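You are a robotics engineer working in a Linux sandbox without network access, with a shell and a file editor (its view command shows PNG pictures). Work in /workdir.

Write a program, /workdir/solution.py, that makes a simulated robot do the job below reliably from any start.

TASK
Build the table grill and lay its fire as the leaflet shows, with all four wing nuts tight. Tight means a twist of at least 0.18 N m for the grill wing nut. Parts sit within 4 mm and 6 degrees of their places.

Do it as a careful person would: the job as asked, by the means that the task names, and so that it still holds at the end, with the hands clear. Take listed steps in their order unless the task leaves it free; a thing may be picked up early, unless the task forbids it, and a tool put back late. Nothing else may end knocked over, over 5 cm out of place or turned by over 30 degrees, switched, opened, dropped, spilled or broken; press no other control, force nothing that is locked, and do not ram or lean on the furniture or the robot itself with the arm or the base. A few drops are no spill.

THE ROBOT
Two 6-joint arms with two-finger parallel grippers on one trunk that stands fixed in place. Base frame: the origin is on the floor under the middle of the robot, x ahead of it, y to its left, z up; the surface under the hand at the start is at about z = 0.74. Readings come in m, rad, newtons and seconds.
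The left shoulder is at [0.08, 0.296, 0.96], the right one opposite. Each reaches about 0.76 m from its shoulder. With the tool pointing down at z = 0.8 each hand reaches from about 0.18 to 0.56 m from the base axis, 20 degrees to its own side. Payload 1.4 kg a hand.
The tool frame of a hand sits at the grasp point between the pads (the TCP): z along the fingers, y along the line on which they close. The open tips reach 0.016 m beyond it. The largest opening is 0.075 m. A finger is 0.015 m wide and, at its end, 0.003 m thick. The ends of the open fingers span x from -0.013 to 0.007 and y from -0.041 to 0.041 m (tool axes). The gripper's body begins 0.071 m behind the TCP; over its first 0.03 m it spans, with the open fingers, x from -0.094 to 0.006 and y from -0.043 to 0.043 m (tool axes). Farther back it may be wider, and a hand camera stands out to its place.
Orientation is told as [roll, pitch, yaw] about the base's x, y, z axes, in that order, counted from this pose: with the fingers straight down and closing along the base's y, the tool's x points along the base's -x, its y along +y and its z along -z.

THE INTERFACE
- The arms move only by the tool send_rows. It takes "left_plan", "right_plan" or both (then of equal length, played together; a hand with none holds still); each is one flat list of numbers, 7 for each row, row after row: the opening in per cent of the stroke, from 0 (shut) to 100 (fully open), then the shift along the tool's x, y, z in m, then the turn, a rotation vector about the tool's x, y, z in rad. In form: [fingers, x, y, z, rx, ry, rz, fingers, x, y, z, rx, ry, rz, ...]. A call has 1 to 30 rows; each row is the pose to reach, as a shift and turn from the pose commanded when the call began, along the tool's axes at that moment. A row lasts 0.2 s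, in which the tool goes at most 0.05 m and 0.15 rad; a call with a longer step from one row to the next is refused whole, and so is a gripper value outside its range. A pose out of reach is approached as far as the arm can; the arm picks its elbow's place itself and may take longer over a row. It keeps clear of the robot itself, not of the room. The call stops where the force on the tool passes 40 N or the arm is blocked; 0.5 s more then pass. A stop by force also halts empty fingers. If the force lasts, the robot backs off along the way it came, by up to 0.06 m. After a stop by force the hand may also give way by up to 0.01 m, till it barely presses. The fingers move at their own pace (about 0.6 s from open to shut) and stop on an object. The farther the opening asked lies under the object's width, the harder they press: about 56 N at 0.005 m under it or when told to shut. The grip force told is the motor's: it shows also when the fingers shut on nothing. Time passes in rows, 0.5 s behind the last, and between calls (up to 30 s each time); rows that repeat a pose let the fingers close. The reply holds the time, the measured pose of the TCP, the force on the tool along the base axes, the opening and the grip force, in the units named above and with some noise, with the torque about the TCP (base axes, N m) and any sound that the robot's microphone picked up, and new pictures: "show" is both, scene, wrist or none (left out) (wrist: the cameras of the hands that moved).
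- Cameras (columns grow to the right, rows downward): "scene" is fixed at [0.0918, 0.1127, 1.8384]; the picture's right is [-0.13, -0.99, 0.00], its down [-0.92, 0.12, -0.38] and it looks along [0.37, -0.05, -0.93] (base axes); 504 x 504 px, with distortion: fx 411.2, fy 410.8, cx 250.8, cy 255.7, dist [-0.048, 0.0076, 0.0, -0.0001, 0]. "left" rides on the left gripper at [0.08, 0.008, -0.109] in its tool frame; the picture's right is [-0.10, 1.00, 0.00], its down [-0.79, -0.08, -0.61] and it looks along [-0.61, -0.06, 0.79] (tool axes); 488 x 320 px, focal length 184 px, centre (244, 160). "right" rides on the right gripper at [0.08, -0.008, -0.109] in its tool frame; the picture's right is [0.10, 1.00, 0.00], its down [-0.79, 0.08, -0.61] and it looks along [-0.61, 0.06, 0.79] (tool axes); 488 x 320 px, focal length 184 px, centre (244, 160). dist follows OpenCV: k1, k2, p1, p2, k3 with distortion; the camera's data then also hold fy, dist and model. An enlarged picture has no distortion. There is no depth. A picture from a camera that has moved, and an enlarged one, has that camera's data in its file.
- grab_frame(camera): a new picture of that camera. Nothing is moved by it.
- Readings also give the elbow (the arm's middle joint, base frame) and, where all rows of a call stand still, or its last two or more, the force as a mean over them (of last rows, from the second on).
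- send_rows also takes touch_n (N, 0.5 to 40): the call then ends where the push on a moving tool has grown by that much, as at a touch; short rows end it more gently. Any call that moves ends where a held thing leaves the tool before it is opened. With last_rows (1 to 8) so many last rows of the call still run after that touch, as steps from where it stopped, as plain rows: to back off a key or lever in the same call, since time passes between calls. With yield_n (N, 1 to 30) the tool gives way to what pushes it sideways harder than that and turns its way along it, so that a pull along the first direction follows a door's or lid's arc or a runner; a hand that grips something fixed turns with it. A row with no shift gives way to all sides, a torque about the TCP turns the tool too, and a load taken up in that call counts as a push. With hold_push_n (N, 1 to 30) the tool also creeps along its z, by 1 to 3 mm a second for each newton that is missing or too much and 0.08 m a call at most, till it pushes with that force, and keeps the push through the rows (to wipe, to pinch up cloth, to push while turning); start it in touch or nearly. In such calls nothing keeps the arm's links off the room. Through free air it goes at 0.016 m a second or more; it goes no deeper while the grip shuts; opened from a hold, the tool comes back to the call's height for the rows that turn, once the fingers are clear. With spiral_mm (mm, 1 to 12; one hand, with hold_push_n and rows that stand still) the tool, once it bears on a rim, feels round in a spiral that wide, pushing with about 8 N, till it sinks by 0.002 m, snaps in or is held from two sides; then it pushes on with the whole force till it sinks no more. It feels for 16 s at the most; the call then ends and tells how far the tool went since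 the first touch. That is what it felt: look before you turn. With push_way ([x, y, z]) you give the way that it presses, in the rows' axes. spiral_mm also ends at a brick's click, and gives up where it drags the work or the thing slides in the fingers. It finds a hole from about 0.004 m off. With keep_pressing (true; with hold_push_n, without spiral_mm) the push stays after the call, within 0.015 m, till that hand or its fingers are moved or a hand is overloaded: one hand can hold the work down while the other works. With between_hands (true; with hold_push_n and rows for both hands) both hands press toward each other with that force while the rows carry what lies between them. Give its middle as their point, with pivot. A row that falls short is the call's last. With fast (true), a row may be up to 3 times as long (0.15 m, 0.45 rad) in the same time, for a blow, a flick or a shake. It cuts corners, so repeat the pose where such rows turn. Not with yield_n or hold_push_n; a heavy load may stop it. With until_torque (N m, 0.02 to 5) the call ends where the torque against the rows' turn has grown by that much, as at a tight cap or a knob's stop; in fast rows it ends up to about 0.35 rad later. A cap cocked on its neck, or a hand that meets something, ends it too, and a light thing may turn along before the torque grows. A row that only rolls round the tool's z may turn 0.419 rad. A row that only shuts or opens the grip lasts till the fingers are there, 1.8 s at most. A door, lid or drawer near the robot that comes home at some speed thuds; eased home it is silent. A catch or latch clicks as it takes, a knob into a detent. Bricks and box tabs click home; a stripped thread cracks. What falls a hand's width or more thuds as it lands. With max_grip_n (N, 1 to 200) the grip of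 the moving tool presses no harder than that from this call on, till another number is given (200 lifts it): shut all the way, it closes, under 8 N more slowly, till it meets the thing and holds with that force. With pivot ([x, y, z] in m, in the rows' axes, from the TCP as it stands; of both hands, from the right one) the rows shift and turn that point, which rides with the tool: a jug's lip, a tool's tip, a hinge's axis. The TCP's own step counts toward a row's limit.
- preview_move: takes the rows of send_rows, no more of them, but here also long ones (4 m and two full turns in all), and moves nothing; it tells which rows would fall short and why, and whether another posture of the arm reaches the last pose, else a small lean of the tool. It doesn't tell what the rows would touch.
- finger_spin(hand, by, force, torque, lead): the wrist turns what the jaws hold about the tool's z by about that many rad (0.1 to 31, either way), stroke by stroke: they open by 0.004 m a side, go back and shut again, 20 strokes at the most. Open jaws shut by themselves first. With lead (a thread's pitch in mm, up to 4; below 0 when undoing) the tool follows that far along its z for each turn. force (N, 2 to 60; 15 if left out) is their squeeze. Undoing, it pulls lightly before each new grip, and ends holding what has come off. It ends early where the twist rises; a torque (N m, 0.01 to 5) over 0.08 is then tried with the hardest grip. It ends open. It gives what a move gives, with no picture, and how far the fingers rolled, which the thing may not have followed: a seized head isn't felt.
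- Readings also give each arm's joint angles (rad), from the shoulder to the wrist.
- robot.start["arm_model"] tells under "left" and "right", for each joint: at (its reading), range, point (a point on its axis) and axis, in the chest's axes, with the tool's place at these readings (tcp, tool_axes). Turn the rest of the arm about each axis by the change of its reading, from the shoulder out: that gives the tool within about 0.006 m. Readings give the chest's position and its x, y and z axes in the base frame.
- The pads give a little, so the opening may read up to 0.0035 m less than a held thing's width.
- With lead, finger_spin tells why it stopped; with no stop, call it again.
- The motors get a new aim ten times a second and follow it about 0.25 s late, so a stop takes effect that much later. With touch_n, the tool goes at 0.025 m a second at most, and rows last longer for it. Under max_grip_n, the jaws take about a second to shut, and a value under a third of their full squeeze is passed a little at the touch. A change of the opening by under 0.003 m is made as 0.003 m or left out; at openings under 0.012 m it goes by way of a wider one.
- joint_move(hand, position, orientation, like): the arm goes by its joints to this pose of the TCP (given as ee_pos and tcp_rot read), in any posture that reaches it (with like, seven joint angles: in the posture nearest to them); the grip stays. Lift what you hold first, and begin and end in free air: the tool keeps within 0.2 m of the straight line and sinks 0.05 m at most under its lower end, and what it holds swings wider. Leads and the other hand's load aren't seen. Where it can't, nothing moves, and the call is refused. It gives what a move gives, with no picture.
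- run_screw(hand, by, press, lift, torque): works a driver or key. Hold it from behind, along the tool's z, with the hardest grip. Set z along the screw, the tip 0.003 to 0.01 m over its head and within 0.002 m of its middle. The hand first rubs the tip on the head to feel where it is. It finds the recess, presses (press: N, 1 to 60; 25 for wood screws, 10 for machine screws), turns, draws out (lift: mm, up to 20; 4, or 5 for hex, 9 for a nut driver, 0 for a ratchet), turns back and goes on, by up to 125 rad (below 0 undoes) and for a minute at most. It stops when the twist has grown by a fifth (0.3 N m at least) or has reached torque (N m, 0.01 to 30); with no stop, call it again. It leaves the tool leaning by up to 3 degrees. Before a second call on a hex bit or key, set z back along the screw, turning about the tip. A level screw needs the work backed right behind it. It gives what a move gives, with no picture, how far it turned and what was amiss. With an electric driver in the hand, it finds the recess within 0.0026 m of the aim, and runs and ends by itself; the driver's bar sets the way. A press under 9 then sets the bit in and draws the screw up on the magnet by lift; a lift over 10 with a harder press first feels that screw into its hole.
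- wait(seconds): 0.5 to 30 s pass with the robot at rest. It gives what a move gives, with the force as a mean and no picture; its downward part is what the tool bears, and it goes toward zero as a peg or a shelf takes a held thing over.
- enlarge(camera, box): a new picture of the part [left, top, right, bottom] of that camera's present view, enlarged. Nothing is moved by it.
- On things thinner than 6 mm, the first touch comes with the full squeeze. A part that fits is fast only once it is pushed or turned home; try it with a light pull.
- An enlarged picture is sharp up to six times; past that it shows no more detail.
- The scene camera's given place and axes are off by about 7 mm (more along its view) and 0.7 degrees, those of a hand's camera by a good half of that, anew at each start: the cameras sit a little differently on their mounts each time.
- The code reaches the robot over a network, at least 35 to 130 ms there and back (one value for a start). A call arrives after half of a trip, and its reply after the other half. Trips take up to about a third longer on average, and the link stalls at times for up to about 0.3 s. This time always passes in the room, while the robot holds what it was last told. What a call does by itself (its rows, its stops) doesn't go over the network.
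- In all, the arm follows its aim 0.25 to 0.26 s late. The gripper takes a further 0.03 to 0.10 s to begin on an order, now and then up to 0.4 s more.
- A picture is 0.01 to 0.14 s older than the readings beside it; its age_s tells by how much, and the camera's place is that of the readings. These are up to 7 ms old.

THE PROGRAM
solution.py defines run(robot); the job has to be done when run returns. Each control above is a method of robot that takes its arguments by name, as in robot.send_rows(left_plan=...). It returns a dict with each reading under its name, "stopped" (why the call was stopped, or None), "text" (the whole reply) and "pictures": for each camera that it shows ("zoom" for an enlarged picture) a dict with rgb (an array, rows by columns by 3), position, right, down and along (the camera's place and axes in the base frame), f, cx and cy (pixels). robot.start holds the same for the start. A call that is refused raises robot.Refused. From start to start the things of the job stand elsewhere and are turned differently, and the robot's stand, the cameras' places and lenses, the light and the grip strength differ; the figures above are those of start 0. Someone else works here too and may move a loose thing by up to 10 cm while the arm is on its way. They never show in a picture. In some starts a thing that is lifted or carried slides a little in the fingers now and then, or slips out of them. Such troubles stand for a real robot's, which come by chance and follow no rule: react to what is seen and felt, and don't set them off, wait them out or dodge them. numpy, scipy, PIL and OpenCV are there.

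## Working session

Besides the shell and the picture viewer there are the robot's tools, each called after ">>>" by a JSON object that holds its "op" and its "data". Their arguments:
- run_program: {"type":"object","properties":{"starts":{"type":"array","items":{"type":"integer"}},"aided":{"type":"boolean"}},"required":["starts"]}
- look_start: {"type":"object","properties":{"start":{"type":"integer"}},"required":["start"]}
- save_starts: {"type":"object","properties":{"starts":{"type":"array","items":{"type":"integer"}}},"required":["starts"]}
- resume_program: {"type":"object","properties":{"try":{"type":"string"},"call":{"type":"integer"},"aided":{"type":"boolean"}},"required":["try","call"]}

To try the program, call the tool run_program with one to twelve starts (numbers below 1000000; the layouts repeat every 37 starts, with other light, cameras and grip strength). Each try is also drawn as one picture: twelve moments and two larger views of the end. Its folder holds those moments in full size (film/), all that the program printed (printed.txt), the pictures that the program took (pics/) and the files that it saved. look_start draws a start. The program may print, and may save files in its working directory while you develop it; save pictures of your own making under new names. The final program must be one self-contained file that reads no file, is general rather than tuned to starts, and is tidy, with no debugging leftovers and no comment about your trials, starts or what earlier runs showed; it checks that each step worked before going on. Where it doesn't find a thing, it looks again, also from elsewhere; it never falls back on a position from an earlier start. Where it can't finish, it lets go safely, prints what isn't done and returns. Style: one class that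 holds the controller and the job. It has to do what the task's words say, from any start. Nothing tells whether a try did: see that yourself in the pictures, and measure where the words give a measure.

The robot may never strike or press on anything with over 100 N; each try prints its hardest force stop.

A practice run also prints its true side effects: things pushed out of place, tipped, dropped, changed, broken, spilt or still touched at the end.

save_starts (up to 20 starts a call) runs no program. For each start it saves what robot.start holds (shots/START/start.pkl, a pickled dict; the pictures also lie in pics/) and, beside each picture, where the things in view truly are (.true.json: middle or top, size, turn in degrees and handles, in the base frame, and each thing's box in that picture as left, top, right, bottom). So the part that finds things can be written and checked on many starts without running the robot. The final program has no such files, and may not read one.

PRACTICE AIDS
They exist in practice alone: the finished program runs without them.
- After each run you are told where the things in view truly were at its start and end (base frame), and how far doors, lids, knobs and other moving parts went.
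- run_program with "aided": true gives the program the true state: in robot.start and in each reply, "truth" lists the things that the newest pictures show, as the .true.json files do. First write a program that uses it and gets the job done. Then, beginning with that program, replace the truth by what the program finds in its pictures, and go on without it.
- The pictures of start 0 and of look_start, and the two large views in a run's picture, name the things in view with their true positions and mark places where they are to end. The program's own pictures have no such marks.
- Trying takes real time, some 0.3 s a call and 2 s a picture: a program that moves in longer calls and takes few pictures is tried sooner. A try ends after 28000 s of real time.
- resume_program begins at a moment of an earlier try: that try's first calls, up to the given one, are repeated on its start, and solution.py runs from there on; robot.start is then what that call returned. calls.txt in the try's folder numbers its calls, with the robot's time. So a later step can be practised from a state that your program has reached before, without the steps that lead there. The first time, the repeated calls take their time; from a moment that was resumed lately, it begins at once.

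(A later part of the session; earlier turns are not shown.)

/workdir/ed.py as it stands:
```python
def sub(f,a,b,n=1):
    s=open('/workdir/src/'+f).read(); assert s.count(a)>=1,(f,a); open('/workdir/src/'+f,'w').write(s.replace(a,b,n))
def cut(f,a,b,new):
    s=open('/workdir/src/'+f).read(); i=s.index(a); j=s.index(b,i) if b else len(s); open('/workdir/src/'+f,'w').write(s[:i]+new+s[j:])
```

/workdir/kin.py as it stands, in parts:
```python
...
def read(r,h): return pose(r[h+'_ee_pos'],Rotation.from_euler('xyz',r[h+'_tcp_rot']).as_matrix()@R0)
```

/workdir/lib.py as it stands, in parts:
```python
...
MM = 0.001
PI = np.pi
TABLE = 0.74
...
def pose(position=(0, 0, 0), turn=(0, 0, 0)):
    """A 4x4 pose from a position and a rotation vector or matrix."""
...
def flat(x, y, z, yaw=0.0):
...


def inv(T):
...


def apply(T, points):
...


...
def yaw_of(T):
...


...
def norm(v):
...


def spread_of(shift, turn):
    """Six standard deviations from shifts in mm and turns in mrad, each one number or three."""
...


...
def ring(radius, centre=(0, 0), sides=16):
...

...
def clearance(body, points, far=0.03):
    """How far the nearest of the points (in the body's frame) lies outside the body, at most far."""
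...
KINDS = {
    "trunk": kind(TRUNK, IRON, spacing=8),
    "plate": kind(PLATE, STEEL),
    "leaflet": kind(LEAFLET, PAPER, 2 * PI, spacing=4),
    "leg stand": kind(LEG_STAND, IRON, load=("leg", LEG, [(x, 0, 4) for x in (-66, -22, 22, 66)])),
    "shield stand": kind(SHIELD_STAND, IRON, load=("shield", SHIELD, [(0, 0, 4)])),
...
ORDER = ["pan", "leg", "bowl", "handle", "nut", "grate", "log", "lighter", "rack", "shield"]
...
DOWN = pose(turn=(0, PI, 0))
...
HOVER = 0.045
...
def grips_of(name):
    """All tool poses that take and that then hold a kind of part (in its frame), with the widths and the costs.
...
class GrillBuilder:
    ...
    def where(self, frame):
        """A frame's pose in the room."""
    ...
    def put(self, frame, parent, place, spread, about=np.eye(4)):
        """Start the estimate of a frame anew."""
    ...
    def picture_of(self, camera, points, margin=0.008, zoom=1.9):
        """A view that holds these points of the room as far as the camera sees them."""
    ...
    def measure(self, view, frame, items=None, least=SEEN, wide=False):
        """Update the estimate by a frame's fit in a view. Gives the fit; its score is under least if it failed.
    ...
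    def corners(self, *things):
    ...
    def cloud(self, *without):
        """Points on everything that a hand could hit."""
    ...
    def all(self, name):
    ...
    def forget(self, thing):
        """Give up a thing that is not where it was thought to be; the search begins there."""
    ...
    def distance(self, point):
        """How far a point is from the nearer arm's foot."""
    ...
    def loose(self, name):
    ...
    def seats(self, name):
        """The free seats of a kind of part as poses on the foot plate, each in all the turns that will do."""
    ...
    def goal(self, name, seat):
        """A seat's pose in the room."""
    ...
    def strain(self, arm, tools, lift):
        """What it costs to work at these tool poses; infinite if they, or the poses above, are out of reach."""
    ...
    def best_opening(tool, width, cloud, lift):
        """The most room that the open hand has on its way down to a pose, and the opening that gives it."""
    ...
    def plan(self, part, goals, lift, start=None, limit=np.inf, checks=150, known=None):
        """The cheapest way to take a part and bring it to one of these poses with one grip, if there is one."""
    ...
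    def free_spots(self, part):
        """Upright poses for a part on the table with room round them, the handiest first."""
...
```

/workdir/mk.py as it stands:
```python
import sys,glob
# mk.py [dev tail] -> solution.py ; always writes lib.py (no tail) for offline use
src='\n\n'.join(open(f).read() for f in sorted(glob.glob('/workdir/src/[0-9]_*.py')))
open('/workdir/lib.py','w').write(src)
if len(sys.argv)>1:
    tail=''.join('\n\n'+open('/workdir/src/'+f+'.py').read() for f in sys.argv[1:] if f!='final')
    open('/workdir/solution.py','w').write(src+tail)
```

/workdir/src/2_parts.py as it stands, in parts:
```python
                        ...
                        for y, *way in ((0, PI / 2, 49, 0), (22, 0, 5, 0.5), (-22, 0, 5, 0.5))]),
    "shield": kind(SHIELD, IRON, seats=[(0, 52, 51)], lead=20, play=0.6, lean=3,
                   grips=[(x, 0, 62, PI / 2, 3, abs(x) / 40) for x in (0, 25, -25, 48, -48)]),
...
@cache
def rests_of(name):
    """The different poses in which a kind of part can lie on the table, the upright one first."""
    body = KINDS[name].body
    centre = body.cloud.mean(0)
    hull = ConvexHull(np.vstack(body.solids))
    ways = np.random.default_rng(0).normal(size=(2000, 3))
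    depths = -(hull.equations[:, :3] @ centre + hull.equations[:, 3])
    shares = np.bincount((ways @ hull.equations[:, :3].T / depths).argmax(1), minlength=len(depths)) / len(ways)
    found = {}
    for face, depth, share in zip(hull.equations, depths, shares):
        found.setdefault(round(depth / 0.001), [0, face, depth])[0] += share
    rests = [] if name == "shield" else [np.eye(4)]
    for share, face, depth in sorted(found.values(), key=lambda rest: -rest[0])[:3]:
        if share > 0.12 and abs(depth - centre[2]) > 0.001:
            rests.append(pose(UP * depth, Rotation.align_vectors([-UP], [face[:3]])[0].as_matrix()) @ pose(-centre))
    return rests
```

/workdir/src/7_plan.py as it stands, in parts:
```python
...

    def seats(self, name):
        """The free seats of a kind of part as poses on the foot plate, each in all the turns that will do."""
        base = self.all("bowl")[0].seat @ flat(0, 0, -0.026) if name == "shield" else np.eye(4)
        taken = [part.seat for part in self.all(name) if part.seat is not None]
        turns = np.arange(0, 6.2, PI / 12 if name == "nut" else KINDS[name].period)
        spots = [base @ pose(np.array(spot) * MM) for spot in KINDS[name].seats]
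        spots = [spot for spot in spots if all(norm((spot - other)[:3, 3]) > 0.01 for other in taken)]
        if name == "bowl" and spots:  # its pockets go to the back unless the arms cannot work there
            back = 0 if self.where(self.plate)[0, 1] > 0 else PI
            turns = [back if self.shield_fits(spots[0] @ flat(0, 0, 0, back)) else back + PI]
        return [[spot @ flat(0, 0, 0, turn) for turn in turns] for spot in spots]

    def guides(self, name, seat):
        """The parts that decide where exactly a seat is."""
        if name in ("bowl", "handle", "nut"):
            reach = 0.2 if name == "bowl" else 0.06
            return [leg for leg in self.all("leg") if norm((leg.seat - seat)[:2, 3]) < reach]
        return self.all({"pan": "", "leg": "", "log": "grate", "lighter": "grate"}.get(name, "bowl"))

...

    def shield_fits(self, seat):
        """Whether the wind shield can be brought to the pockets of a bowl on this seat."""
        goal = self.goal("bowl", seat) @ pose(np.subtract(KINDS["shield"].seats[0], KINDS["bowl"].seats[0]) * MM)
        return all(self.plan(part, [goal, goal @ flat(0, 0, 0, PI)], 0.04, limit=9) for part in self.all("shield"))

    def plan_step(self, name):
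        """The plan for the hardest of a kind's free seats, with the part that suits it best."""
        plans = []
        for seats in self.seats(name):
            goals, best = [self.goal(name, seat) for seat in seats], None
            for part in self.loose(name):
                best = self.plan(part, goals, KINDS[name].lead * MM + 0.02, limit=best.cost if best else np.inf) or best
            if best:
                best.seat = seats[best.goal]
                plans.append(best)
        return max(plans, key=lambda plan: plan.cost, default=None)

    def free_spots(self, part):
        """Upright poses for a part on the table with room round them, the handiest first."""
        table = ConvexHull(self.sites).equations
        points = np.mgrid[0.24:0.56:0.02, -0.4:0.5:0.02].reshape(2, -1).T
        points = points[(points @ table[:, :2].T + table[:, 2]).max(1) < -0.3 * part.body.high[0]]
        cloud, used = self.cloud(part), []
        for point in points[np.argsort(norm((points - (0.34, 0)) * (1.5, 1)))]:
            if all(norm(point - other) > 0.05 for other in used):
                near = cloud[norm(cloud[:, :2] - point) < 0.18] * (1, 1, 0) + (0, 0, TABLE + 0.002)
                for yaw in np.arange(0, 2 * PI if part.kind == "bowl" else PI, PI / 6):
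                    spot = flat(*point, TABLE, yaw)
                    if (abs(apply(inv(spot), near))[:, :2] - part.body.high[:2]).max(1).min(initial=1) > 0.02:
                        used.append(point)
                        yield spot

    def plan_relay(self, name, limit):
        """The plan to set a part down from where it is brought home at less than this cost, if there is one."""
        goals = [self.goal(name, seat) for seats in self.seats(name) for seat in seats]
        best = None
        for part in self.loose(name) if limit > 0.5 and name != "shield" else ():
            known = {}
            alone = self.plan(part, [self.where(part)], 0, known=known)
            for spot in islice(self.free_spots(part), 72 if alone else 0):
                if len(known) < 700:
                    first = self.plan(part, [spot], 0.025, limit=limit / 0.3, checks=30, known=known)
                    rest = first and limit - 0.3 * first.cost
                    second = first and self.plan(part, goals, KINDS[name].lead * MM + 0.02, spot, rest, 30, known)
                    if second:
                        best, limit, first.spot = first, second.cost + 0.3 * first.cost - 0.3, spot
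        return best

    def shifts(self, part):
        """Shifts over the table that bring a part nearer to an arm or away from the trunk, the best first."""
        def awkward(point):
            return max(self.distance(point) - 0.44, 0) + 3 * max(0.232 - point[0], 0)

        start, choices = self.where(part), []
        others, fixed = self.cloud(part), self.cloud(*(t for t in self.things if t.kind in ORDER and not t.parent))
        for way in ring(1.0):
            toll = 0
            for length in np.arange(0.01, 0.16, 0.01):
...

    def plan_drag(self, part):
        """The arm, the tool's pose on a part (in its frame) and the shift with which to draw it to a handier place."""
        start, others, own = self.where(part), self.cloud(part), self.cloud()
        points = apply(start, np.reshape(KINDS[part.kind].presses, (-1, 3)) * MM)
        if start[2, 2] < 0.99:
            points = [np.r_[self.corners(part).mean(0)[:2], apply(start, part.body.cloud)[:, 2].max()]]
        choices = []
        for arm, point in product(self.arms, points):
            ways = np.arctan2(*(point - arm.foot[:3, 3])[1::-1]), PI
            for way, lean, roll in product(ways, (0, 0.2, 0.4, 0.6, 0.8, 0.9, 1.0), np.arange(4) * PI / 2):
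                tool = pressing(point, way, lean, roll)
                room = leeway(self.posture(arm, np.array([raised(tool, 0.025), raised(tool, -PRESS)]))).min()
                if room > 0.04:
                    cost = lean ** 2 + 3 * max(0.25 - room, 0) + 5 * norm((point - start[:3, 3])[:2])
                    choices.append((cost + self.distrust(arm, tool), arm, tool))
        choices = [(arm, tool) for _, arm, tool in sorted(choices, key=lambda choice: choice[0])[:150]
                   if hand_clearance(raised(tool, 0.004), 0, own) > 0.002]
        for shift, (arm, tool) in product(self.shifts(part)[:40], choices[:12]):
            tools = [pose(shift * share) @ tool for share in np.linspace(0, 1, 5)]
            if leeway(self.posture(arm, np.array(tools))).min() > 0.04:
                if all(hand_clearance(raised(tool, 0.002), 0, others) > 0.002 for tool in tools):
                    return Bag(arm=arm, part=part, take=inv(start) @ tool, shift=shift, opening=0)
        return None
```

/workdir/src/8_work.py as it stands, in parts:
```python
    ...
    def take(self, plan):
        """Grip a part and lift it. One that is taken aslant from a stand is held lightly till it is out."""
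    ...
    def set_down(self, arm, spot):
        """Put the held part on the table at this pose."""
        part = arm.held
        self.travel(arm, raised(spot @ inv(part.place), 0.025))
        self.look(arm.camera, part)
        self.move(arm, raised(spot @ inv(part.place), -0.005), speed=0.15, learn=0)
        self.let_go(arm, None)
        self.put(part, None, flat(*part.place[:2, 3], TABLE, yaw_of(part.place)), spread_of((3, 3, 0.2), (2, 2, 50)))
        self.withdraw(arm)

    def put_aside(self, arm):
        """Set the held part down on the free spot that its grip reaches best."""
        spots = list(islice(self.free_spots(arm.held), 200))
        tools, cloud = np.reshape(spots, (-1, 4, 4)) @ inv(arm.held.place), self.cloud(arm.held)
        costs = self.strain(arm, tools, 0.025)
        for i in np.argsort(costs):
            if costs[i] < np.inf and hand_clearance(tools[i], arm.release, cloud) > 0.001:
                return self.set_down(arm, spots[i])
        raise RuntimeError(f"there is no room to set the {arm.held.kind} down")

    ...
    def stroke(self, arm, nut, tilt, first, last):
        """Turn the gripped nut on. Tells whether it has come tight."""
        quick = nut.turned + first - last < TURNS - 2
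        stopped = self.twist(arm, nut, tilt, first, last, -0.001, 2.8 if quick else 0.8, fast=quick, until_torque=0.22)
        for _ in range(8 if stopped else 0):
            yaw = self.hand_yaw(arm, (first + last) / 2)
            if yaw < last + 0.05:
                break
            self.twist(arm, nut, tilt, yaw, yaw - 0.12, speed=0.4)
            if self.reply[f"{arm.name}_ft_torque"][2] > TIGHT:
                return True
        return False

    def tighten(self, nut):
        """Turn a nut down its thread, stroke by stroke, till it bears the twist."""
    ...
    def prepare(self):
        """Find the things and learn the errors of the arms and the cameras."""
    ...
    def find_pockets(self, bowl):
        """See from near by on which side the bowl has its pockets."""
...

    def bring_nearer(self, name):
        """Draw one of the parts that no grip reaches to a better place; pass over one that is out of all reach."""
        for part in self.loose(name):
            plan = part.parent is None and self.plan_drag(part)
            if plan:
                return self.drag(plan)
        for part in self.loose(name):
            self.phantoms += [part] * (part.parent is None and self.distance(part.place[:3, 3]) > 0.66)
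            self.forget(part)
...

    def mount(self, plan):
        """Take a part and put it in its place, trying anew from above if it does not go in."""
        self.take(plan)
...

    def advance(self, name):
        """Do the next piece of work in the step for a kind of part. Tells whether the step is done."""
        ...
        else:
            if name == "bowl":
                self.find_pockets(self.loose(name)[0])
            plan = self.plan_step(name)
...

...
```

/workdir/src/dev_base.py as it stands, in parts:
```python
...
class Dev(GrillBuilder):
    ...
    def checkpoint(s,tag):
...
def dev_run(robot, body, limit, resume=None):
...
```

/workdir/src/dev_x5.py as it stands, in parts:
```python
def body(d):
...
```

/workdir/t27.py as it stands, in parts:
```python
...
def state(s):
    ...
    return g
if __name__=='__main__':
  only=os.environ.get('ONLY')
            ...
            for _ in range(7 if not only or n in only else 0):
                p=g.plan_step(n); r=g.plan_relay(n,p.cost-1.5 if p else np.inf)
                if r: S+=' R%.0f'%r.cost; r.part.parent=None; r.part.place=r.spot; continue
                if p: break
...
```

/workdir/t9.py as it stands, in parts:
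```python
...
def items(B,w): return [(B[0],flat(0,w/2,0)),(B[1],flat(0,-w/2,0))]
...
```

```bash
cd /workdir; cat > t28.py <<'E'
from t27 import *
np.set_printoptions(precision=1)
def upto(s,name):
    g=state(s)
    for n in ORDER[:ORDER.index(name)]:
        for p in g.loose(n): seat=g.seats(n)[0][0]; p.parent=g.plate; p.place=seat.copy(); p.seat=seat
    return g
if __name__=='__main__':
  for s,n in ((9,'grate'),(14,'grate'),(19,'grate'),(8,'grate'),(23,'handle')):
    g=upto(s,n); takes,holds,w,c=grips_of(n); goals=[g.goal(n,x) for ss in g.seats(n) for x in ss]
    for part in g.loose(n):
        print(s,n,g.where(part)[:2,3]*1000,np.degrees(yaw_of(part.place)),'plate',g.plate.place[:2,3]*1000,'spots',len(list(islice(g.free_spots(part),72))))
        for arm in g.arms:
            for tag,at,lift in [('pick',g.where(part),HOVER)]+[('place',x,KINDS[n].lead*MM+.02) for x in goals[:1]]:
                st=g.strain(arm,at@holds,lift)+c; cl=np.vstack([g.cloud(part),apply(at,part.body.cloud)]); o=[]
                for i in np.argsort(st)[:14]:
                    if st[i]<99: T=at@holds[i]; o.append('%.1f/y%.0f/t%.0f/r%.0f'%(st[i],np.degrees(yaw_of(T@DOWN)),np.degrees(np.arcsin(-T[2,0])),1000*g.best_opening(T,w[i],cl,lift)[0]))
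                print('  ',arm.name,tag,*o[:9])
E
python3 t28.py
```

```text
9 grate [ 581. -139.] 100.0 plate [415. 140.] spots 50
   left pick 7.1/y10/t53/r-13 8.6/y10/t60/r-24 8.8/y10/t60/r-24
   left place 0.0/y-9/t0/r-4 0.0/y-9/t0/r2 0.0/y-9/t-7/r2 0.0/y-9/t8/r2 0.0/y-9/t8/r2 0.3/y-9/t15/r2 0.3/y-9/t15/r1 0.3/y-9/t-7/r-5 0.7/y-9/t23/r0
   right pick 0.3/y10/t15/r2 0.7/y10/t23/r2 0.7/y10/t23/r0 1.4/y10/t30/r1 1.4/y10/t30/r1 2.3/y10/t38/r-5 2.3/y10/t38/r1 2.4/y10/t15/r1 2.8/y10/t23/r1
   right place 0.9/y171/t-22/r-6 1.0/y171/t-15/r-5 1.1/y171/t-30/r-6 1.2/y171/t-22/r-4 1.5/y171/t-30/r-4 1.5/y171/t-37/r-6 1.9/y171/t-37/r-9 2.0/y171/t-45/r-6 2.5/y171/t-45/r-10
14 grate [ 589. -140.] 82.0 plate [394. 210.] spots 28
   left pick 5.8/y-8/t45/r-0 5.9/y-8/t53/r-20 6.5/y-8/t60/r-24 7.0/y-8/t53/r-13 7.6/y-8/t53/r-5 8.6/y-8/t60/r-24 8.6/y-8/t60/r-24
   left place 0.0/y4/t0/r-4 0.0/y4/t0/r2 0.0/y4/t-7/r2 0.0/y4/t-7/r-5 0.0/y4/t8/r2 0.0/y4/t8/r2 0.2/y4/t-15/r1 0.3/y4/t15/r1 0.3/y4/t15/r2
   right pick 0.7/y-8/t23/r2 0.9/y-8/t15/r2 1.4/y-8/t30/r1 1.4/y-8/t30/r1 1.5/y-8/t23/r0 2.3/y-8/t38/r0 2.3/y-8/t38/r1 2.4/y-8/t15/r1 2.8/y-8/t23/r1
   right place 3.8/y4/t30/r-6 4.4/y4/t38/r-9 4.5/y4/t38/r-6 4.5/y4/t45/r-6 4.8/y4/t53/r-6 5.4/y4/t53/r-0 5.5/y4/t45/r-6 5.5/y4/t45/r-10 6.4/y4/t60/r-6
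19 grate [ 605. -167.] -176.0 plate [371. 175.] spots 42
   left pick 9.4/y-86/t60/r-24
   left place 0.0/y8/t0/r-4 0.0/y8/t0/r2 0.0/y8/t-7/r2 0.0/y8/t-7/r-5 0.0/y8/t8/r2 0.0/y8/t8/r2 0.2/y8/t-15/r1 0.2/y8/t-15/r-6 0.3/y8/t15/r1
   right pick 2.1/y-86/t0/r2 2.1/y-86/t0/r2 2.1/y-86/t-7/r2 2.1/y-86/t-7/r2 2.1/y94/t8/r2 2.1/y-86/t8/r2 2.2/y-86/t8/r1 2.3/y-86/t-15/r1 2.3/y-86/t-15/r1
   right place 1.5/y8/t30/r1 2.3/y8/t38/r1 2.3/y8/t38/r-1 2.7/y8/t15/r-4 2.8/y8/t23/r-4 3.1/y8/t23/r-4 3.5/y8/t45/r-6 3.5/y8/t45/r1 3.5/y8/t30/r-5
8 grate [ 657. -250.] -117.0 plate [491.  65.] spots 54
   left pick
   left place 0.0/y-8/t8/r2 0.3/y-8/t15/r1 0.3/y-8/t15/r2 0.7/y-8/t23/r0 0.7/y-8/t23/r2 1.4/y-8/t30/r1 1.4/y-8/t30/r1 2.1/y-8/t8/r-3 2.4/y-8/t38/r-1
   right pick 1.4/y-27/t30/r1 2.3/y-27/t38/r0 2.4/y-27/t38/r1 2.8/y-27/t23/r1 3.5/y-27/t45/r-0 3.5/y-27/t45/r1 3.5/y-27/t30/r1 3.5/y-27/t30/r1 4.4/y-27/t38/r1
   right place 1.4/y-8/t30/r1 2.3/y-8/t38/r1 2.3/y-8/t38/r-1 2.4/y-8/t15/r-4 2.8/y-8/t23/r-4 2.9/y-8/t23/r-4 3.5/y-8/t45/r-6 3.5/y-8/t45/r1 3.5/y-8/t30/r-4
23 handle [350. 218.] -79.0 plate [393.   6.] spots 69
   left pick 0.0/y11/t0/r4 0.0/y11/t-7/r3 0.0/y11/t8/r3 0.2/y11/t-15/r3 0.3/y11/t15/r3 0.4/y11/t-22/r2 0.6/y11/t0/r4 0.6/y11/t0/r4 0.6/y11/t-7/r3
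   left place 0.7/y-1/t23/r3 0.8/y-1/t15/r3 1.0/y-1/t15/r3 1.3/y-1/t23/r3 1.3/y-1/t23/r3 1.4/y-1/t30/r3 2.0/y-1/t30/r3 2.0/y-1/t30/r3 2.4/y-1/t38/r3
   right pick 2.9/y11/t38/r-9 2.9/y11/t38/r2 3.5/y11/t45/r1 4.0/y11/t45/r1 4.0/y11/t45/r-9 4.8/y11/t53/r-9 5.4/y11/t53/r-9 5.4/y11/t53/r-9 6.4/y11/t60/r-28
   right place 0.0/y-1/t0/r4 0.0/y-1/t8/r3 0.1/y-1/t-7/r3 0.3/y-1/t15/r3 0.6/y-1/t0/r4 0.6/y-1/t0/r4 0.6/y-1/t-7/r3 0.6/y-1/t8/r3 0.6/y-1/t8/r3
23 handle [500. -35.] 177.0 plate [393.   6.] spots 68
   left pick 1.4/y-93/t23/r-5 1.4/y-93/t30/r-6 1.5/y87/t-22/r-7 1.7/y87/t-15/r-5 1.7/y87/t-30/r-7 1.8/y87/t-22/r-4 2.0/y-93/t30/r-5 2.1/y87/t-30/r-4 2.2/y87/t-37/r-9
   left place 0.7/y-1/t23/r3 0.8/y-1/t15/r3 1.0/y-1/t15/r3 1.3/y-1/t23/r3 1.3/y-1/t23/r3 1.4/y-1/t30/r3 2.0/y-1/t30/r3 2.0/y-1/t30/r3 2.4/y-1/t38/r3
   right pick 0.3/y87/t15/r-4 0.6/y87/t8/r-4 0.7/y87/t23/r-4 0.8/y87/t15/r-3 0.9/y87/t8/r-4 1.1/y87/t15/r-5 1.2/y-93/t-15/r-8 1.3/y87/t23/r-4 1.3/y87/t23/r-5
   right place 0.0/y-1/t0/r4 0.0/y-1/t8/r3 0.1/y-1/t-7/r3 0.3/y-1/t15/r3 0.6/y-1/t0/r4 0.6/y-1/t0/r4 0.6/y-1/t-7/r3 0.6/y-1/t8/r3 0.6/y-1/t8/r3
```

```bash
cd /workdir; cat > t29.py <<'E'
from t28 import *
for s,n in ((9,'grate'),(14,'grate'),(19,'grate')):
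    g=upto(s,n); part=g.loose(n)[0]; goals=[g.goal(n,x) for ss in g.seats(n) for x in ss]; o=[]
    for spot in islice(g.free_spots(part),72):
        a=g.plan(part,[spot],.025,checks=30); b=g.plan(part,goals,.062,spot,checks=30)
        o.append('%d,%d/%d:%s%s'%(*(spot[:2,3]*100),np.degrees(yaw_of(spot)),'%.0f'%a.cost if a else '-','%.0f'%b.cost if b else '-'))
    print(s,*o)
E
python3 t29.py
```

```text
9 26,24/90:-- 52,-14/90:3- 30,30/59:-2 34,34/0:-2 34,34/29:-2 56,-10/0:-- 56,-10/29:-- 40,34/0:-2 27,36/0:-2 27,36/59:-2 27,36/90:-2 27,36/119:-2 34,40/0:-2 34,40/29:-2 34,40/59:-2 34,40/90:-2 34,40/119:-2 34,40/149:-2 44,38/0:-2 44,38/29:-2 44,38/59:-2 44,38/90:-2 44,38/119:-2 44,38/149:-2 40,42/0:-2 40,42/29:-2 40,42/59:-2 40,42/90:-2 40,42/119:-2 40,42/149:-2 50,38/0:-2 50,38/29:-2 34,46/0:-2 34,46/29:-2 34,46/59:-2 34,46/90:-2 34,46/119:-2 34,46/149:-2 46,43/0:-2 46,43/29:-2 46,43/59:-2 46,43/90:-2 46,43/119:-2 46,43/149:-2 40,48/0:-2 40,48/29:-2 40,48/59:-2 40,48/90:-2 40,48/119:-2 40,48/149:-2
14 24,19/90:-- 24,26/90:-- 54,-12/90:3- 34,40/0:-2 40,42/0:-2 46,42/0:-2 34,46/0:-2 34,46/29:-2 34,46/59:-2 34,46/90:-2 34,46/119:-2 34,46/149:-2 40,48/0:-2 40,48/29:-2 40,48/59:-2 40,48/90:-2 40,48/119:-2 40,48/149:-2 46,48/0:-2 46,48/29:-2 46,48/59:-2 46,48/90:-2 46,48/119:-2 46,48/149:-2 52,43/29:-2 56,48/0:-2 56,48/29:-4 56,48/59:-3
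19 42,-22/0:46 38,-28/119:46 48,-22/0:46 48,-22/29:46 44,-28/59:46 44,-28/90:46 54,-20/29:56 34,38/0:-2 40,38/0:-2 27,38/0:-2 46,38/0:-2 34,43/0:-2 34,43/29:-2 34,43/59:-2 34,43/90:-2 34,43/119:-2 34,43/149:-2 40,43/0:-2 40,43/29:-2 40,43/59:-2 40,43/90:-2 40,43/119:-2 40,43/149:-2 27,43/0:-2 27,43/29:-2 27,43/59:-2 27,43/90:-2 27,43/119:-2 27,43/149:-2 52,38/0:-2 46,43/0:-2 46,43/29:-2 46,43/59:-2 46,43/90:-2 46,43/119:-2 46,43/149:-2 52,43/0:-2 52,43/29:-2 52,43/59:-2 52,43/90:-2 52,43/119:-2 52,43/149:-2
```

```bash
cd /workdir; python3 - <<'E'
from ed import *
cut('7_plan.py','    def shield_fits(','    def plan_step(','''    def shield_cost(self, seat):
        """What it costs to bring the wind shield to the pockets of a bowl on this seat."""
        goal = self.goal("bowl", seat) @ pose(np.subtract(KINDS["shield"].seats[0], KINDS["bowl"].seats[0]) * MM)
        plans = [self.plan(part, turns_of("shield", goal), 0.04) for part in self.all("shield")]
        return sum(plan.cost if plan else 99 for plan in plans)

''')
cut('7_plan.py','    def seats(','    def guides(','''    def seats(self, name):
        """The free seats of a kind of part as poses on the foot plate, each in all the turns that will do."""
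        base = self.all("bowl")[0].seat @ flat(0, 0, -0.026) if name == "shield" else np.eye(4)
        taken = [part.seat for part in self.all(name) if part.seat is not None]
        spots = [base @ pose(np.array(spot) * MM) for spot in KINDS[name].seats]
        spots = [spot for spot in spots if all(norm((spot - other)[:3, 3]) > 0.01 for other in taken)]
        if name == "bowl" and spots:  # its pockets go to the back unless the arms can hardly work there
            back, front = sorted(turns_of("plate", spots[0]), key=lambda spot: -(self.plate.place @ spot)[0, 1])
            spots = [back if self.shield_cost(back) < self.shield_cost(front) + 4 else front]
        return [turns_of(name, spot) for spot in spots]

''')
cut('7_plan.py','    def free_spots(','    def plan_drag(','''    def free_spots(self, part):
        """Upright poses for a part with room round them, the handiest first. The grate may lie across the bowl."""
        if part.kind == "grate":
            yield from (self.where(self.all("bowl")[0]) @ flat(x, 0, 0.045, PI / 2) for x in (0, 0.025, -0.025))
        table = ConvexHull(self.sites).equations
        points = np.mgrid[0.24:0.56:0.02, -0.4:0.5:0.02].reshape(2, -1).T
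        points = points[(points @ table[:, :2].T + table[:, 2]).max(1) < -0.3 * part.body.high[0]]
        cloud, used = self.cloud(part), []
        for point in points[np.argsort(norm((points - (0.34, 0)) * (1.5, 1)))]:
            if all(norm(point - other) > 0.05 for other in used):
                near = cloud[norm(cloud[:, :2] - point) < 0.18] * (1, 1, 0) + (0, 0, TABLE + 0.002)
                for yaw in np.arange(0, KINDS[part.kind].period - 0.01, PI / 6):
                    spot = flat(*point, TABLE, yaw)
                    if (abs(apply(inv(spot), near))[:, :2] - part.body.high[:2]).max(1).min(initial=1) > 0.02:
                        used.append(point)
                        yield spot

    def plan_relay(self, name, limit):
        """The plan to set a part down from where it is brought home at less than this cost, if there is one."""
        goals = [self.goal(name, seat) for seats in self.seats(name) for seat in seats]
        best = None
        for part in self.loose(name) if limit > 0.5 and name != "shield" else ():
            known = {}
            alone = self.plan(part, [self.where(part)], 0, known=known) or self.where(part)[2, 2] < 0.9
            for spot in islice(self.free_spots(part), 72 if alone else 0):
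                spots = turns_of(name, spot)
                first = len(known) < 700 and self.plan(part, spots, 0.025, None, limit / 0.3, 30, known)
                rest = first and limit - 0.3 * first.cost
                second = first and self.plan(part, goals, KINDS[name].lead * MM + 0.02, spot, rest, 30, known)
                if second:
                    best, limit, first.spot = first, second.cost + 0.3 * first.cost - 0.3, spots[first.goal]
        return best

    def shifts(self, part):
        """Shifts that bring a part nearer to an arm, away from the trunk or clear of the rest, the best first."""
        start, choices = self.where(part), []
        others = self.cloud(part, *self.all("trunk")) * (1, 1, 0) + (0, 0, TABLE + 0.003)
        fixed = self.cloud(*(thing for thing in self.things if thing.kind in ORDER and not thing.parent))

        def awkward(place):
            room = max(clearance(part.body, apply(inv(place), others)), 0)
            return max(self.distance(place[:3, 3]) - 0.44, 0) + 3 * max(0.232 - place[0, 3], 0) - room, room

        before, first_room = awkward(start)
        for way in ring(1.0):
            toll = 0
            for length in np.arange(0.01, 0.16, 0.01):
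                shift = np.r_[way * length, 0]
                if clearance(part.body, apply(inv(pose(shift) @ start), fixed)) < 0.003:
                    break
                after, room = awkward(pose(shift) @ start)
                toll = toll if room >= min(first_room, 0.002) else 0.2
                if after < before - 0.012:
                    choices.append((after + toll + 0.1 * length, shift))
        return [shift for _, shift in sorted(choices, key=lambda choice: choice[0])]

''')
sub('2_parts.py','''@cache
def rests_of(''','''def turns_of(name, place):
    """A pose in all the turns about its z that come to the same for a kind of part; a nut may have any."""
    return [place @ flat(0, 0, 0, turn) for turn in np.arange(0, 6.2, PI / 12 if name == "nut" else KINDS[name].period)]


@cache
def rests_of(''')
sub('2_parts.py','lead=20, play=0.6, lean=3','lead=20, play=0.6, lean=4')
sub('8_work.py','''        self.put(part, None, flat(*part.place[:2, 3], TABLE, yaw_of(part.place)), spread_of((3, 3, 0.2), (2, 2, 50)))
''','''        place = flat(*part.place[:2, 3], spot[2, 3], yaw_of(part.place))
        self.put(part, None, place, spread_of((3, 3, 0.2), (2, 2, 50)))
''')
sub('8_work.py','"""Put the held part on the table at this pose."""','"""Put the held part down at this pose."""')
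sub('8_work.py','''        spots = list(islice(self.free_spots(arm.held), 200))
''','''        spots = [turn for spot in islice(self.free_spots(arm.held), 100) for turn in turns_of(arm.held.kind, spot)]
''')
cut('8_work.py','    def bring_nearer(','    def mount(','''    def give_up_on(self, name):
        """Forget the loose parts of a kind, to find them anew; one that is out of all reach is passed over then."""
        for part in self.loose(name):
            if part.parent is None and self.distance(part.place[:3, 3]) > 0.66:
                self.phantoms.append(part)
            self.forget(part)
        raise RuntimeError(f"no grip brings the {name} to its place")

''')
cut('8_work.py','''            if name == "bowl":
                self.find_pockets''','''        return False

    def recover''','''            self.shift_on(name)
            self.tried = []
''')
sub('8_work.py','''    def advance(self''','''    def shift_on(self, name):
        """Bring a loose part to its place or, where no grip does that well, to one from where it goes better."""
        if name == "bowl":
            self.find_pockets(self.loose(name)[0])
        plan = self.plan_step(name)
        relay = self.plan_relay(name, plan.cost - 1.5 if plan else np.inf)
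        hard = [] if relay and relay.cost < 8 or plan and plan.cost < 8 else self.loose(name)
        drag = next(filter(None, (self.plan_drag(part) for part in hard if part.parent is None)), None)
        if drag:
            self.drag(drag)
        elif relay:
            self.take(relay)
            self.set_down(relay.arm, relay.spot)
        elif plan:
            self.mount(plan)
        else:
            self.give_up_on(name)

    def advance(self''')
s=open('t27.py').read()
a=s.index("                if r: S+="); b=s.index("                d=d[0]")
s=s[:a]+'''                hard=[] if r and r.cost<8 or p and p.cost<8 else g.loose(n)
                d=[x for x in (g.plan_drag(q) for q in hard if q.parent is None) if x]
                if r and not d: S+=' R%.0f'%r.cost+'^'*int(r.spot[2,3]>.75); r.part.parent=None; r.part.place=r.spot; continue
                if not d: break
'''+s[b:]
open('t27.py','w').write(s)
E
python3 mk.py; export OMP_NUM_THREADS=1 OPENBLAS_NUM_THREADS=1; timeout 550 python3 t27.py $(seq 0 12) > /tmp/a.txt 2>&1 & timeout 550 python3 t27.py $(seq 13 24) > /tmp/b.txt 2>&1; wait; cat /tmp/a.txt /tmp/b.txt | sed 's/  */ /g'
```

```text
0: pan 0 leg R1 1 2 2 R3 0 bow 1 han 1 1 nut R1 2 1 1 1 gra 4 log 2 1 R0 0 lig 1 R0 0 rac 1 shi 4L2 68s
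1: pan 0 leg 0 0 0 0 bow 0 han 1 1 nut 1 1 1 1 gra R3^ 2 log 2 R1 1 R4 0 lig 0 0 rac 0 shi 1 22s
2: pan 0 leg 2 1 2 2 bow 1 han 2 1 nut 2 1 1 1 gra R4 2 log R1 1 R1 0 R1 0 lig 0 R0 0 rac 1 shi 3L1 41s
3: pan 0 leg 0 0 0 1 bow 0 han 1 2 nut 1 1 1 1 gra 2 log 2 0 R1 0 lig 0 1 rac 0 shi 3L1 16s
4: pan 0 leg 0 0 0 0 bow R2 0 han 1 R2 1 nut 1 1 1 1 gra R3^ 2 log 2 1 R1 0 lig 0 R0 0 rac 0 shi 1 24s
5: pan 0 leg 0 0 0 0 bow 0 han D[ 46. -19.]23 1 D[ 23. -55.]11 D[ 55. -23.]0 2 nut 1 1 1 ? gra R3 2 log 1 0 2 lig 0 0 rac 0 shi 0 19s
6: pan 0 leg R4 R0 R0 R0 R0 R0 R0 3 R4 0 R4 0 R6 0 bow D[-139. -57.]23 1 han 3 1 nut R1 R1 R1 R1 R1 R1 R1 4 2 1 1 gra R3 2 log R0 2 R0 1 D[-150. 0.]23 R0 0 lig 1 R0 0 rac R0 0 shi 7L3 211s
7: pan 0 leg R2 0 R4 0 R4 0 R6 0 bow R1 0 han 1 1 nut 2 2 1 1 gra D[-92. 38.]34 R4^ 2 log 0 0 1 lig 0 0 rac 0 shi 3L1 34s
8: pan 0 leg R4 2 R4 1 R6 0 R9 0 bow 0 han 2 R1 1 nut R1 2 1 1 1 gra R6^ 2 log R0 1 R1 0 R0 0 lig R0 1 R0 0 rac 1 shi 10L3 59s
9: pan 0 leg 0 0 0 0 bow 0 han 2 2 nut 1 1 1 1 gra R4^ 2 log R0 0 R0 0 D[ 0. 150.]23 R4 0 lig 0 R0 0 rac 0 shi 1 19s
13: pan 0 leg 1 1 2 2 bow 0 han 1 1 nut 2 1 1 1 gra R3 2 log R0 2 R0 0 R3 0 lig 0 0 rac 0 shi 3L1 20s
14: pan 0 leg 0 0 0 0 bow R2 0 han 1 1 nut 1 R5 1 ? ? gra R7^ 2 log 1 2 R0 0 lig 0 R0 0 rac 0 shi 0 16s
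15: pan 0 leg R2 0 2 R3 0 R4 0 bow 1L1 han 1 1 nut R2 2 1 1 1 gra 3 log 1 0 R6 0 lig 1 1 rac 0 shi 3L1 68s
16: pan 0 leg 2 2 2 R3 0 bow R3 R3 0 han 1 1 nut 2 1 1 1 gra D[-120. 0.]23 3 log 1 0 R4 0 lig R0 0 R0 0 rac 0 shi 4L1 26s
17: pan 0 leg R4 1 R4 0 R4 0 R4 0 bow D[-139. -57.]34 3L1 han 1 1 nut 2 1 1 1 gra D[-139. -57.]52 D[ -50. -120.]23 D[-102. 42.]23 D[-102. -42.]0 NONE[ 398. -350.] log R0 0 R0 0 R0 0 lig 0 R0 0 rac R0 0 shi 6L3 31s
18: pan 0 leg 0 0 0 0 bow 2L1 han 1 R1 1 nut 1 1 1 1 gra R5^ 2 log R0 1 R4 0 D[-139. -57.]46 R2 0 lig 0 R0 0 rac 1 shi 1 27s
19: pan 0 leg 0 0 0 0 bow 0 han 1 R1 1 nut 1 1 1 1 gra R6^ 2 log R0 1 R0 0 R0 0 lig 0 R0 0 rac 0 shi 1 26s
20: pan 0 leg 1 1 1 1 bow 1 han 1 R2 1 nut R1 1 R1 1 2 1 gra 2 log 1 0 R5 0 lig 0 2 rac 0 shi 1 60s
21: pan 0 leg 1 1 2 2 bow R2 1 han 1 1 nut 1 1 1 1 gra D[-74. -31.]23 R5^ 2 log R1 1 R1 0 R1 0 lig 0 R0 0 rac 1 shi 3L1 23s
22: pan 0 leg 1 0 0 0 bow 0 han 1 1 nut 1 1 1 1 gra R4^ 2 log R1 1 R1 0 R1 0 lig 0 2 rac 0 shi 1 22s
23: pan 0 leg R0 0 0 0 1 bow 0 han R1 1 D[-15. -37.]11 D[ -0. -110.]11 D[-57. -57.]0 R1 1 nut 1 1 1 2 gra 2 log 1 R1 0 R3 0 lig 0 0 rac 0 shi 2L1 27s
24: pan 0 leg 0 0 0 1 bow R1 0 han 1 1 nut 1 1 ? ? gra D[-120. -50.]34 3 log 2 1 1 lig 2 0 rac 0 shi 3 11s
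```

```bash
cd /workdir; python3 - <<'E'
from ed import *
sub('7_plan.py','''    def plan_relay(self, name, limit):
        """The plan to set a part down from where it is brought home at less than this cost, if there is one."""
        goals = [self.goal(name, seat) for seats in self.seats(name) for seat in seats]
        best = None
''','''    def plan_relay(self, name, direct):
        """The plan to set a part down from where it goes home much better than by the direct plan, if there is one."""
        seats = turns_of(name, direct.seat) if direct else sum(self.seats(name), [])
        goals = [self.goal(name, seat) for seat in seats]
        best, limit = None, direct.cost - 1.5 if direct else np.inf
''')
sub('8_work.py','self.plan_relay(name, plan.cost - 1.5 if plan else np.inf)','self.plan_relay(name, plan)')
E
sed -i 's/g.plan_relay(n,p.cost-1.5 if p else np.inf)/g.plan_relay(n,p)/' t27.py
cat > src/dev_x6.py <<'E'
def body(d):
    d.prepare()
    for name in ('handle','bowl','grate','log'):
        for k in range(3):
            hard=[p for p in d.loose(name) if not (lambda q:q and q.cost<9)(d.plan(p,[d.where(p)],0))]
            pl=[x for x in (d.plan_drag(p) for p in hard) if x]
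            if hard and not pl: d.log('NO DRAG',name)
            if not pl: break
            try: d.drag(pl[0]); d.log('   truth',[t['centre'] for n,l in d.robot.true.items() if n.endswith(name) for t in l])
            except RuntimeError as e: d.log('TROUBLE',e); d.recover()
    d.checkpoint('dragged')
    sh=d.loose('shield')[0]; spot=flat(.42,d.where(sh)[1,3],.80,PI/2)
    plan=d.plan(sh,turns_of('shield',spot),.02); plan.spot=spot; d.take(plan)
    v=d.picture_of(d.scene,d.corners(sh,*d.all('shield stand')),zoom=4.5); d.measure(v,sh); d.measure(v,d.all('shield stand')[0])
def run(robot): dev_run(robot,body,1800)
E
python3 mk.py dev_base dev_show dev_x6; export OMP_NUM_THREADS=1 OPENBLAS_NUM_THREADS=1; timeout 300 python3 t27.py 6 10 > /tmp/a.txt 2>&1 & timeout 300 python3 t27.py 11 12 > /tmp/b.txt 2>&1; wait; cat /tmp/a.txt /tmp/b.txt | sed 's/  */ /g'
```

```text
6: pan 0 leg R4 2 R4 0 R4 0 R6 0 bow D[-139. -57.]23 1 han 3 1 nut 4 2 1 1 gra R3 2 log R0 2 R0 1 D[-150. 0.]23 R0 0 lig 1 R0 0 rac R0 0 shi 7L3 52s
10: pan 0 leg R4 2 R4 1 R6 0 R9 0 bow R4 0 han 2 2 nut R1 3 R1 2 1 1 gra 6 log R0 2 2 R2 1 lig 2 R0 2 rac 1 shi 7L2 86s
11: pan 0 leg 1 1 1 1 bow 0 han 1 R1 1 nut R1 1 R1 1 1 1 gra 2 log 1 0 R6 0 lig 0 0 rac 0 shi 1 46s
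12: pan 0 leg 1 0 0 1 bow 0 han 1 1 nut 1 1 1 3 gra 2 log 1 0 R6 0 lig 0 0 rac 0 shi 2L1 15s
```

>>> {"op": "run_program", "data": {"starts": [5,17,18,6], "aided": true}}

```text
start 5: the program ran to its end; ended at 145 s after 113 calls; force stops 0; side effects: tb shield is still touched; picture: runs/036_start5/film.png
truly, at the start (base frame, m): grill foot plate middle [0.331, 0.032, 0.752], turned 91.0 degrees; ash pan middle [0.26, 0.323, 0.748], turned -91.0 degrees; grill leg middle [0.485, 0.181, 0.789], turned -90.0 degrees; grill leg middle [0.485, 0.137, 0.789], turned -90.0 degrees; grill leg middle [0.485, 0.093, 0.789], turned -90.0 degrees; grill leg middle [0.485, 0.049, 0.789], turned -90.0 degrees; fire bowl middle [0.491, 0.354, 0.762], turned 107.0 degrees; grill handle middle [0.184, 0.093, 0.747], turned 9.0 degrees; grill handle middle [0.194, -0.103, 0.747], turned -18.0 degrees; charcoal grate middle [0.604, -0.309, 0.747], turned -162.0 degrees; charcoal log middle [0.228, -0.289, 0.754], turned -149.0 degrees; charcoal log middle [0.514, -0.181, 0.754], turned -23.0 degrees; charcoal log middle [0.277, -0.427, 0.754], turned -144.0 degrees; wood-wool firelighter middle [0.342, -0.458, 0.755], turned -150.0 degrees; wood-wool firelighter middle [0.448, -0.152, 0.755], turned 179.0 degrees; cooking rack middle [0.363, -0.248, 0.759], turned -82.0 degrees
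truly, at the end (base frame, m): grill foot plate middle [0.331, 0.032, 0.752], turned 91.0 degrees; ash pan middle [0.26, 0.323, 0.748], turned -91.0 degrees; grill leg middle [0.485, 0.181, 0.789], turned -90.0 degrees; grill leg middle [0.485, 0.137, 0.789], turned -90.0 degrees; grill leg middle [0.485, 0.093, 0.789], turned -90.0 degrees; grill leg middle [0.485, 0.049, 0.789], turned -90.0 degrees; fire bowl middle [0.491, 0.354, 0.762], turned 107.0 degrees; grill handle middle [0.184, 0.093, 0.747], turned 9.0 degrees; grill handle middle [0.194, -0.103, 0.747], turned -18.0 degrees; charcoal grate middle [0.604, -0.309, 0.747], turned -162.0 degrees; charcoal log middle [0.228, -0.289, 0.754], turned -149.0 degrees; charcoal log middle [0.514, -0.181, 0.754], turned -23.0 degrees; charcoal log middle [0.277, -0.427, 0.754], turned -144.0 degrees; wood-wool firelighter middle [0.342, -0.458, 0.755], turned -150.0 degrees; wood-wool firelighter middle [0.448, -0.152, 0.755], turned 179.0 degrees; cooking rack middle [0.363, -0.248, 0.759], turned -82.0 degrees

start 17: the program ran to its end; ended at 168 s after 102 calls; force stops 0; side effects: none; picture: runs/036_start17/film.png
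truly, at the start (base frame, m): grill foot plate middle [0.493, 0.18, 0.752], turned -96.0 degrees; ash pan middle [0.465, 0.609, 0.748], turned -82.0 degrees; grill leg middle [0.635, 0.331, 0.789], turned -90.0 degrees; grill leg middle [0.635, 0.287, 0.789], turned -90.0 degrees; grill leg middle [0.635, 0.243, 0.789], turned -90.0 degrees; grill leg middle [0.635, 0.199, 0.789], turned -90.0 degrees; fire bowl middle [0.753, 0.56, 0.762], turned 51.0 degrees; grill handle middle [0.418, 0.359, 0.747], turned -112.0 degrees; grill handle middle [0.347, 0.166, 0.747], turned -24.0 degrees; charcoal grate middle [0.79, -0.172, 0.747], turned -80.0 degrees; charcoal log middle [0.5, -0.353, 0.754], turned 32.0 degrees; charcoal log middle [0.42, -0.199, 0.754], turned -26.0 degrees; charcoal log middle [0.521, -0.207, 0.754], turned -174.0 degrees; wood-wool firelighter middle [0.498, -0.275, 0.755], turned 8.0 degrees; wood-wool firelighter middle [0.35, 0.067, 0.755], turned 180.0 degrees; cooking rack middle [0.527, -0.057, 0.759], turned 73.0 degrees
truly, at the end (base frame, m): grill foot plate middle [0.493, 0.18, 0.752], turned -96.0 degrees; ash pan middle [0.465, 0.609, 0.748], turned -82.0 degrees; grill leg middle [0.635, 0.331, 0.789], turned -90.0 degrees; grill leg middle [0.635, 0.287, 0.789], turned -90.0 degrees; grill leg middle [0.635, 0.243, 0.789], turned -90.0 degrees; grill leg middle [0.635, 0.199, 0.789], turned -90.0 degrees; fire bowl middle [0.753, 0.56, 0.762], turned 51.0 degrees; grill handle middle [0.359, 0.415, 0.747], turned -111.0 degrees; grill handle middle [0.347, 0.166, 0.747], turned -24.0 degrees; charcoal grate middle [0.79, -0.172, 0.747], turned -80.0 degrees; charcoal log middle [0.5, -0.353, 0.754], turned 32.0 degrees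; charcoal log middle [0.375, -0.192, 0.754], turned -26.0 degrees; charcoal log middle [0.521, -0.207, 0.754], turned -174.0 degrees; wood-wool firelighter middle [0.35, 0.067, 0.755], turned 180.0 degrees; cooking rack middle [0.527, -0.057, 0.759], turned 73.0 degrees; wind shield middle [0.634, 0.095, 0.783], turned -90.0 degrees
         ^^^^^^^^^
AttributeError: 'NoneType' object has no attribute 'spot' and no __dict__ for setting new attributes

start 18: the program ran to its end; ended at 161 s after 122 calls; force stops 0; side effects: tb shield is still touched; picture: runs/036_start18/film.png
truly, at the start (base frame, m): grill foot plate middle [0.425, 0.148, 0.752], turned -87.0 degrees; ash pan middle [0.334, 0.59, 0.748], turned 82.0 degrees; grill leg middle [0.535, 0.281, 0.789], turned -90.0 degrees; grill leg middle [0.535, 0.237, 0.789], turned -90.0 degrees; grill leg middle [0.535, 0.193, 0.789], turned -90.0 degrees; grill leg middle [0.535, 0.149, 0.789], turned -90.0 degrees; fire bowl middle [0.6, 0.527, 0.762], turned -34.0 degrees; grill handle middle [0.495, 0.355, 0.747], turned -81.0 degrees; grill handle middle [0.288, -0.255, 0.747], turned -114.0 degrees; charcoal grate middle [0.461, -0.142, 0.747], turned -85.0 degrees; charcoal log middle [0.26, -0.345, 0.754], turned -26.0 degrees; charcoal log middle [0.66, -0.206, 0.754], turned 3.0 degrees; charcoal log middle [0.725, -0.084, 0.754], turned -144.0 degrees; wood-wool firelighter middle [0.221, 0.041, 0.755], turned -148.0 degrees; wood-wool firelighter middle [0.397, -0.276, 0.755], turned 150.0 degrees; cooking rack middle [0.278, -0.109, 0.759], turned -47.0 degrees
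truly, at the end (base frame, m): grill foot plate middle [0.425, 0.148, 0.752], turned -87.0 degrees; ash pan middle [0.334, 0.59, 0.748], turned 82.0 degrees; grill leg middle [0.535, 0.281, 0.789], turned -90.0 degrees; grill leg middle [0.535, 0.237, 0.789], turned -90.0 degrees; grill leg middle [0.535, 0.193, 0.789], turned -90.0 degrees; grill leg middle [0.535, 0.149, 0.789], turned -90.0 degrees; fire bowl middle [0.6, 0.527, 0.762], turned -34.0 degrees; grill handle middle [0.495, 0.355, 0.747], turned -81.0 degrees; grill handle middle [0.288, -0.255, 0.747], turned -114.0 degrees; charcoal grate middle [0.461, -0.142, 0.747], turned -85.0 degrees; charcoal log middle [0.26, -0.345, 0.754], turned -26.0 degrees; charcoal log middle [0.648, -0.212, 0.754], turned 5.0 degrees; charcoal log middle [0.715, -0.086, 0.754], turned -142.0 degrees; wood-wool firelighter middle [0.221, 0.041, 0.755], turned -148.0 degrees; wood-wool firelighter middle [0.397, -0.276, 0.755], turned 150.0 degrees; cooking rack middle [0.278, -0.109, 0.759], turned -47.0 degrees

start 6: the program ran to its end; ended at 156 s after 100 calls; force stops 0; side effects: tb shield is still touched; picture: runs/036_start6/film.png
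truly, at the start (base frame, m): grill foot plate middle [0.509, 0.073, 0.752], turned -89.0 degrees; ash pan middle [0.483, 0.395, 0.748], turned -172.0 degrees; grill leg middle [0.635, 0.231, 0.789], turned -90.0 degrees; grill leg middle [0.635, 0.187, 0.789], turned -90.0 degrees; grill leg middle [0.635, 0.143, 0.789], turned -90.0 degrees; grill leg middle [0.635, 0.099, 0.789], turned -90.0 degrees; fire bowl middle [0.714, 0.438, 0.762], turned 20.0 degrees; grill handle middle [0.413, 0.226, 0.747], turned -89.0 degrees; grill handle middle [0.374, 0.04, 0.747], turned 0.0 degrees; charcoal grate middle [0.596, -0.209, 0.747], turned 86.0 degrees; charcoal log middle [0.361, -0.347, 0.754], turned -94.0 degrees; charcoal log middle [0.669, -0.333, 0.754], turned 112.0 degrees; charcoal log middle [0.339, -0.252, 0.754], turned -31.0 degrees; wood-wool firelighter middle [0.521, -0.364, 0.755], turned -179.0 degrees; wood-wool firelighter middle [0.327, -0.016, 0.755], turned 34.0 degrees; cooking rack middle [0.458, -0.202, 0.759], turned -97.0 degrees
truly, at the end (base frame, m): grill foot plate middle [0.509, 0.073, 0.752], turned -89.0 degrees; ash pan middle [0.483, 0.395, 0.748], turned -172.0 degrees; grill leg middle [0.635, 0.231, 0.789], turned -90.0 degrees; grill leg middle [0.635, 0.187, 0.789], turned -90.0 degrees; grill leg middle [0.635, 0.143, 0.789], turned -90.0 degrees; grill leg middle [0.635, 0.099, 0.789], turned -90.0 degrees; fire bowl middle [0.714, 0.438, 0.762], turned 20.0 degrees; grill handle middle [0.413, 0.226, 0.747], turned -89.0 degrees; grill handle middle [0.374, 0.04, 0.747], turned 0.0 degrees; charcoal grate middle [0.596, -0.209, 0.747], turned 86.0 degrees; charcoal log middle [0.361, -0.347, 0.754], turned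 -94.0 degrees; charcoal log middle [0.544, -0.336, 0.754], turned 112.0 degrees; charcoal log middle [0.339, -0.252, 0.754], turned -31.0 degrees; wood-wool firelighter middle [0.519, -0.365, 0.755], turned -178.0 degrees; wood-wool firelighter middle [0.327, -0.016, 0.755], turned 34.0 degrees; cooking rack middle [0.458, -0.202, 0.759], turned -97.0 degrees
```

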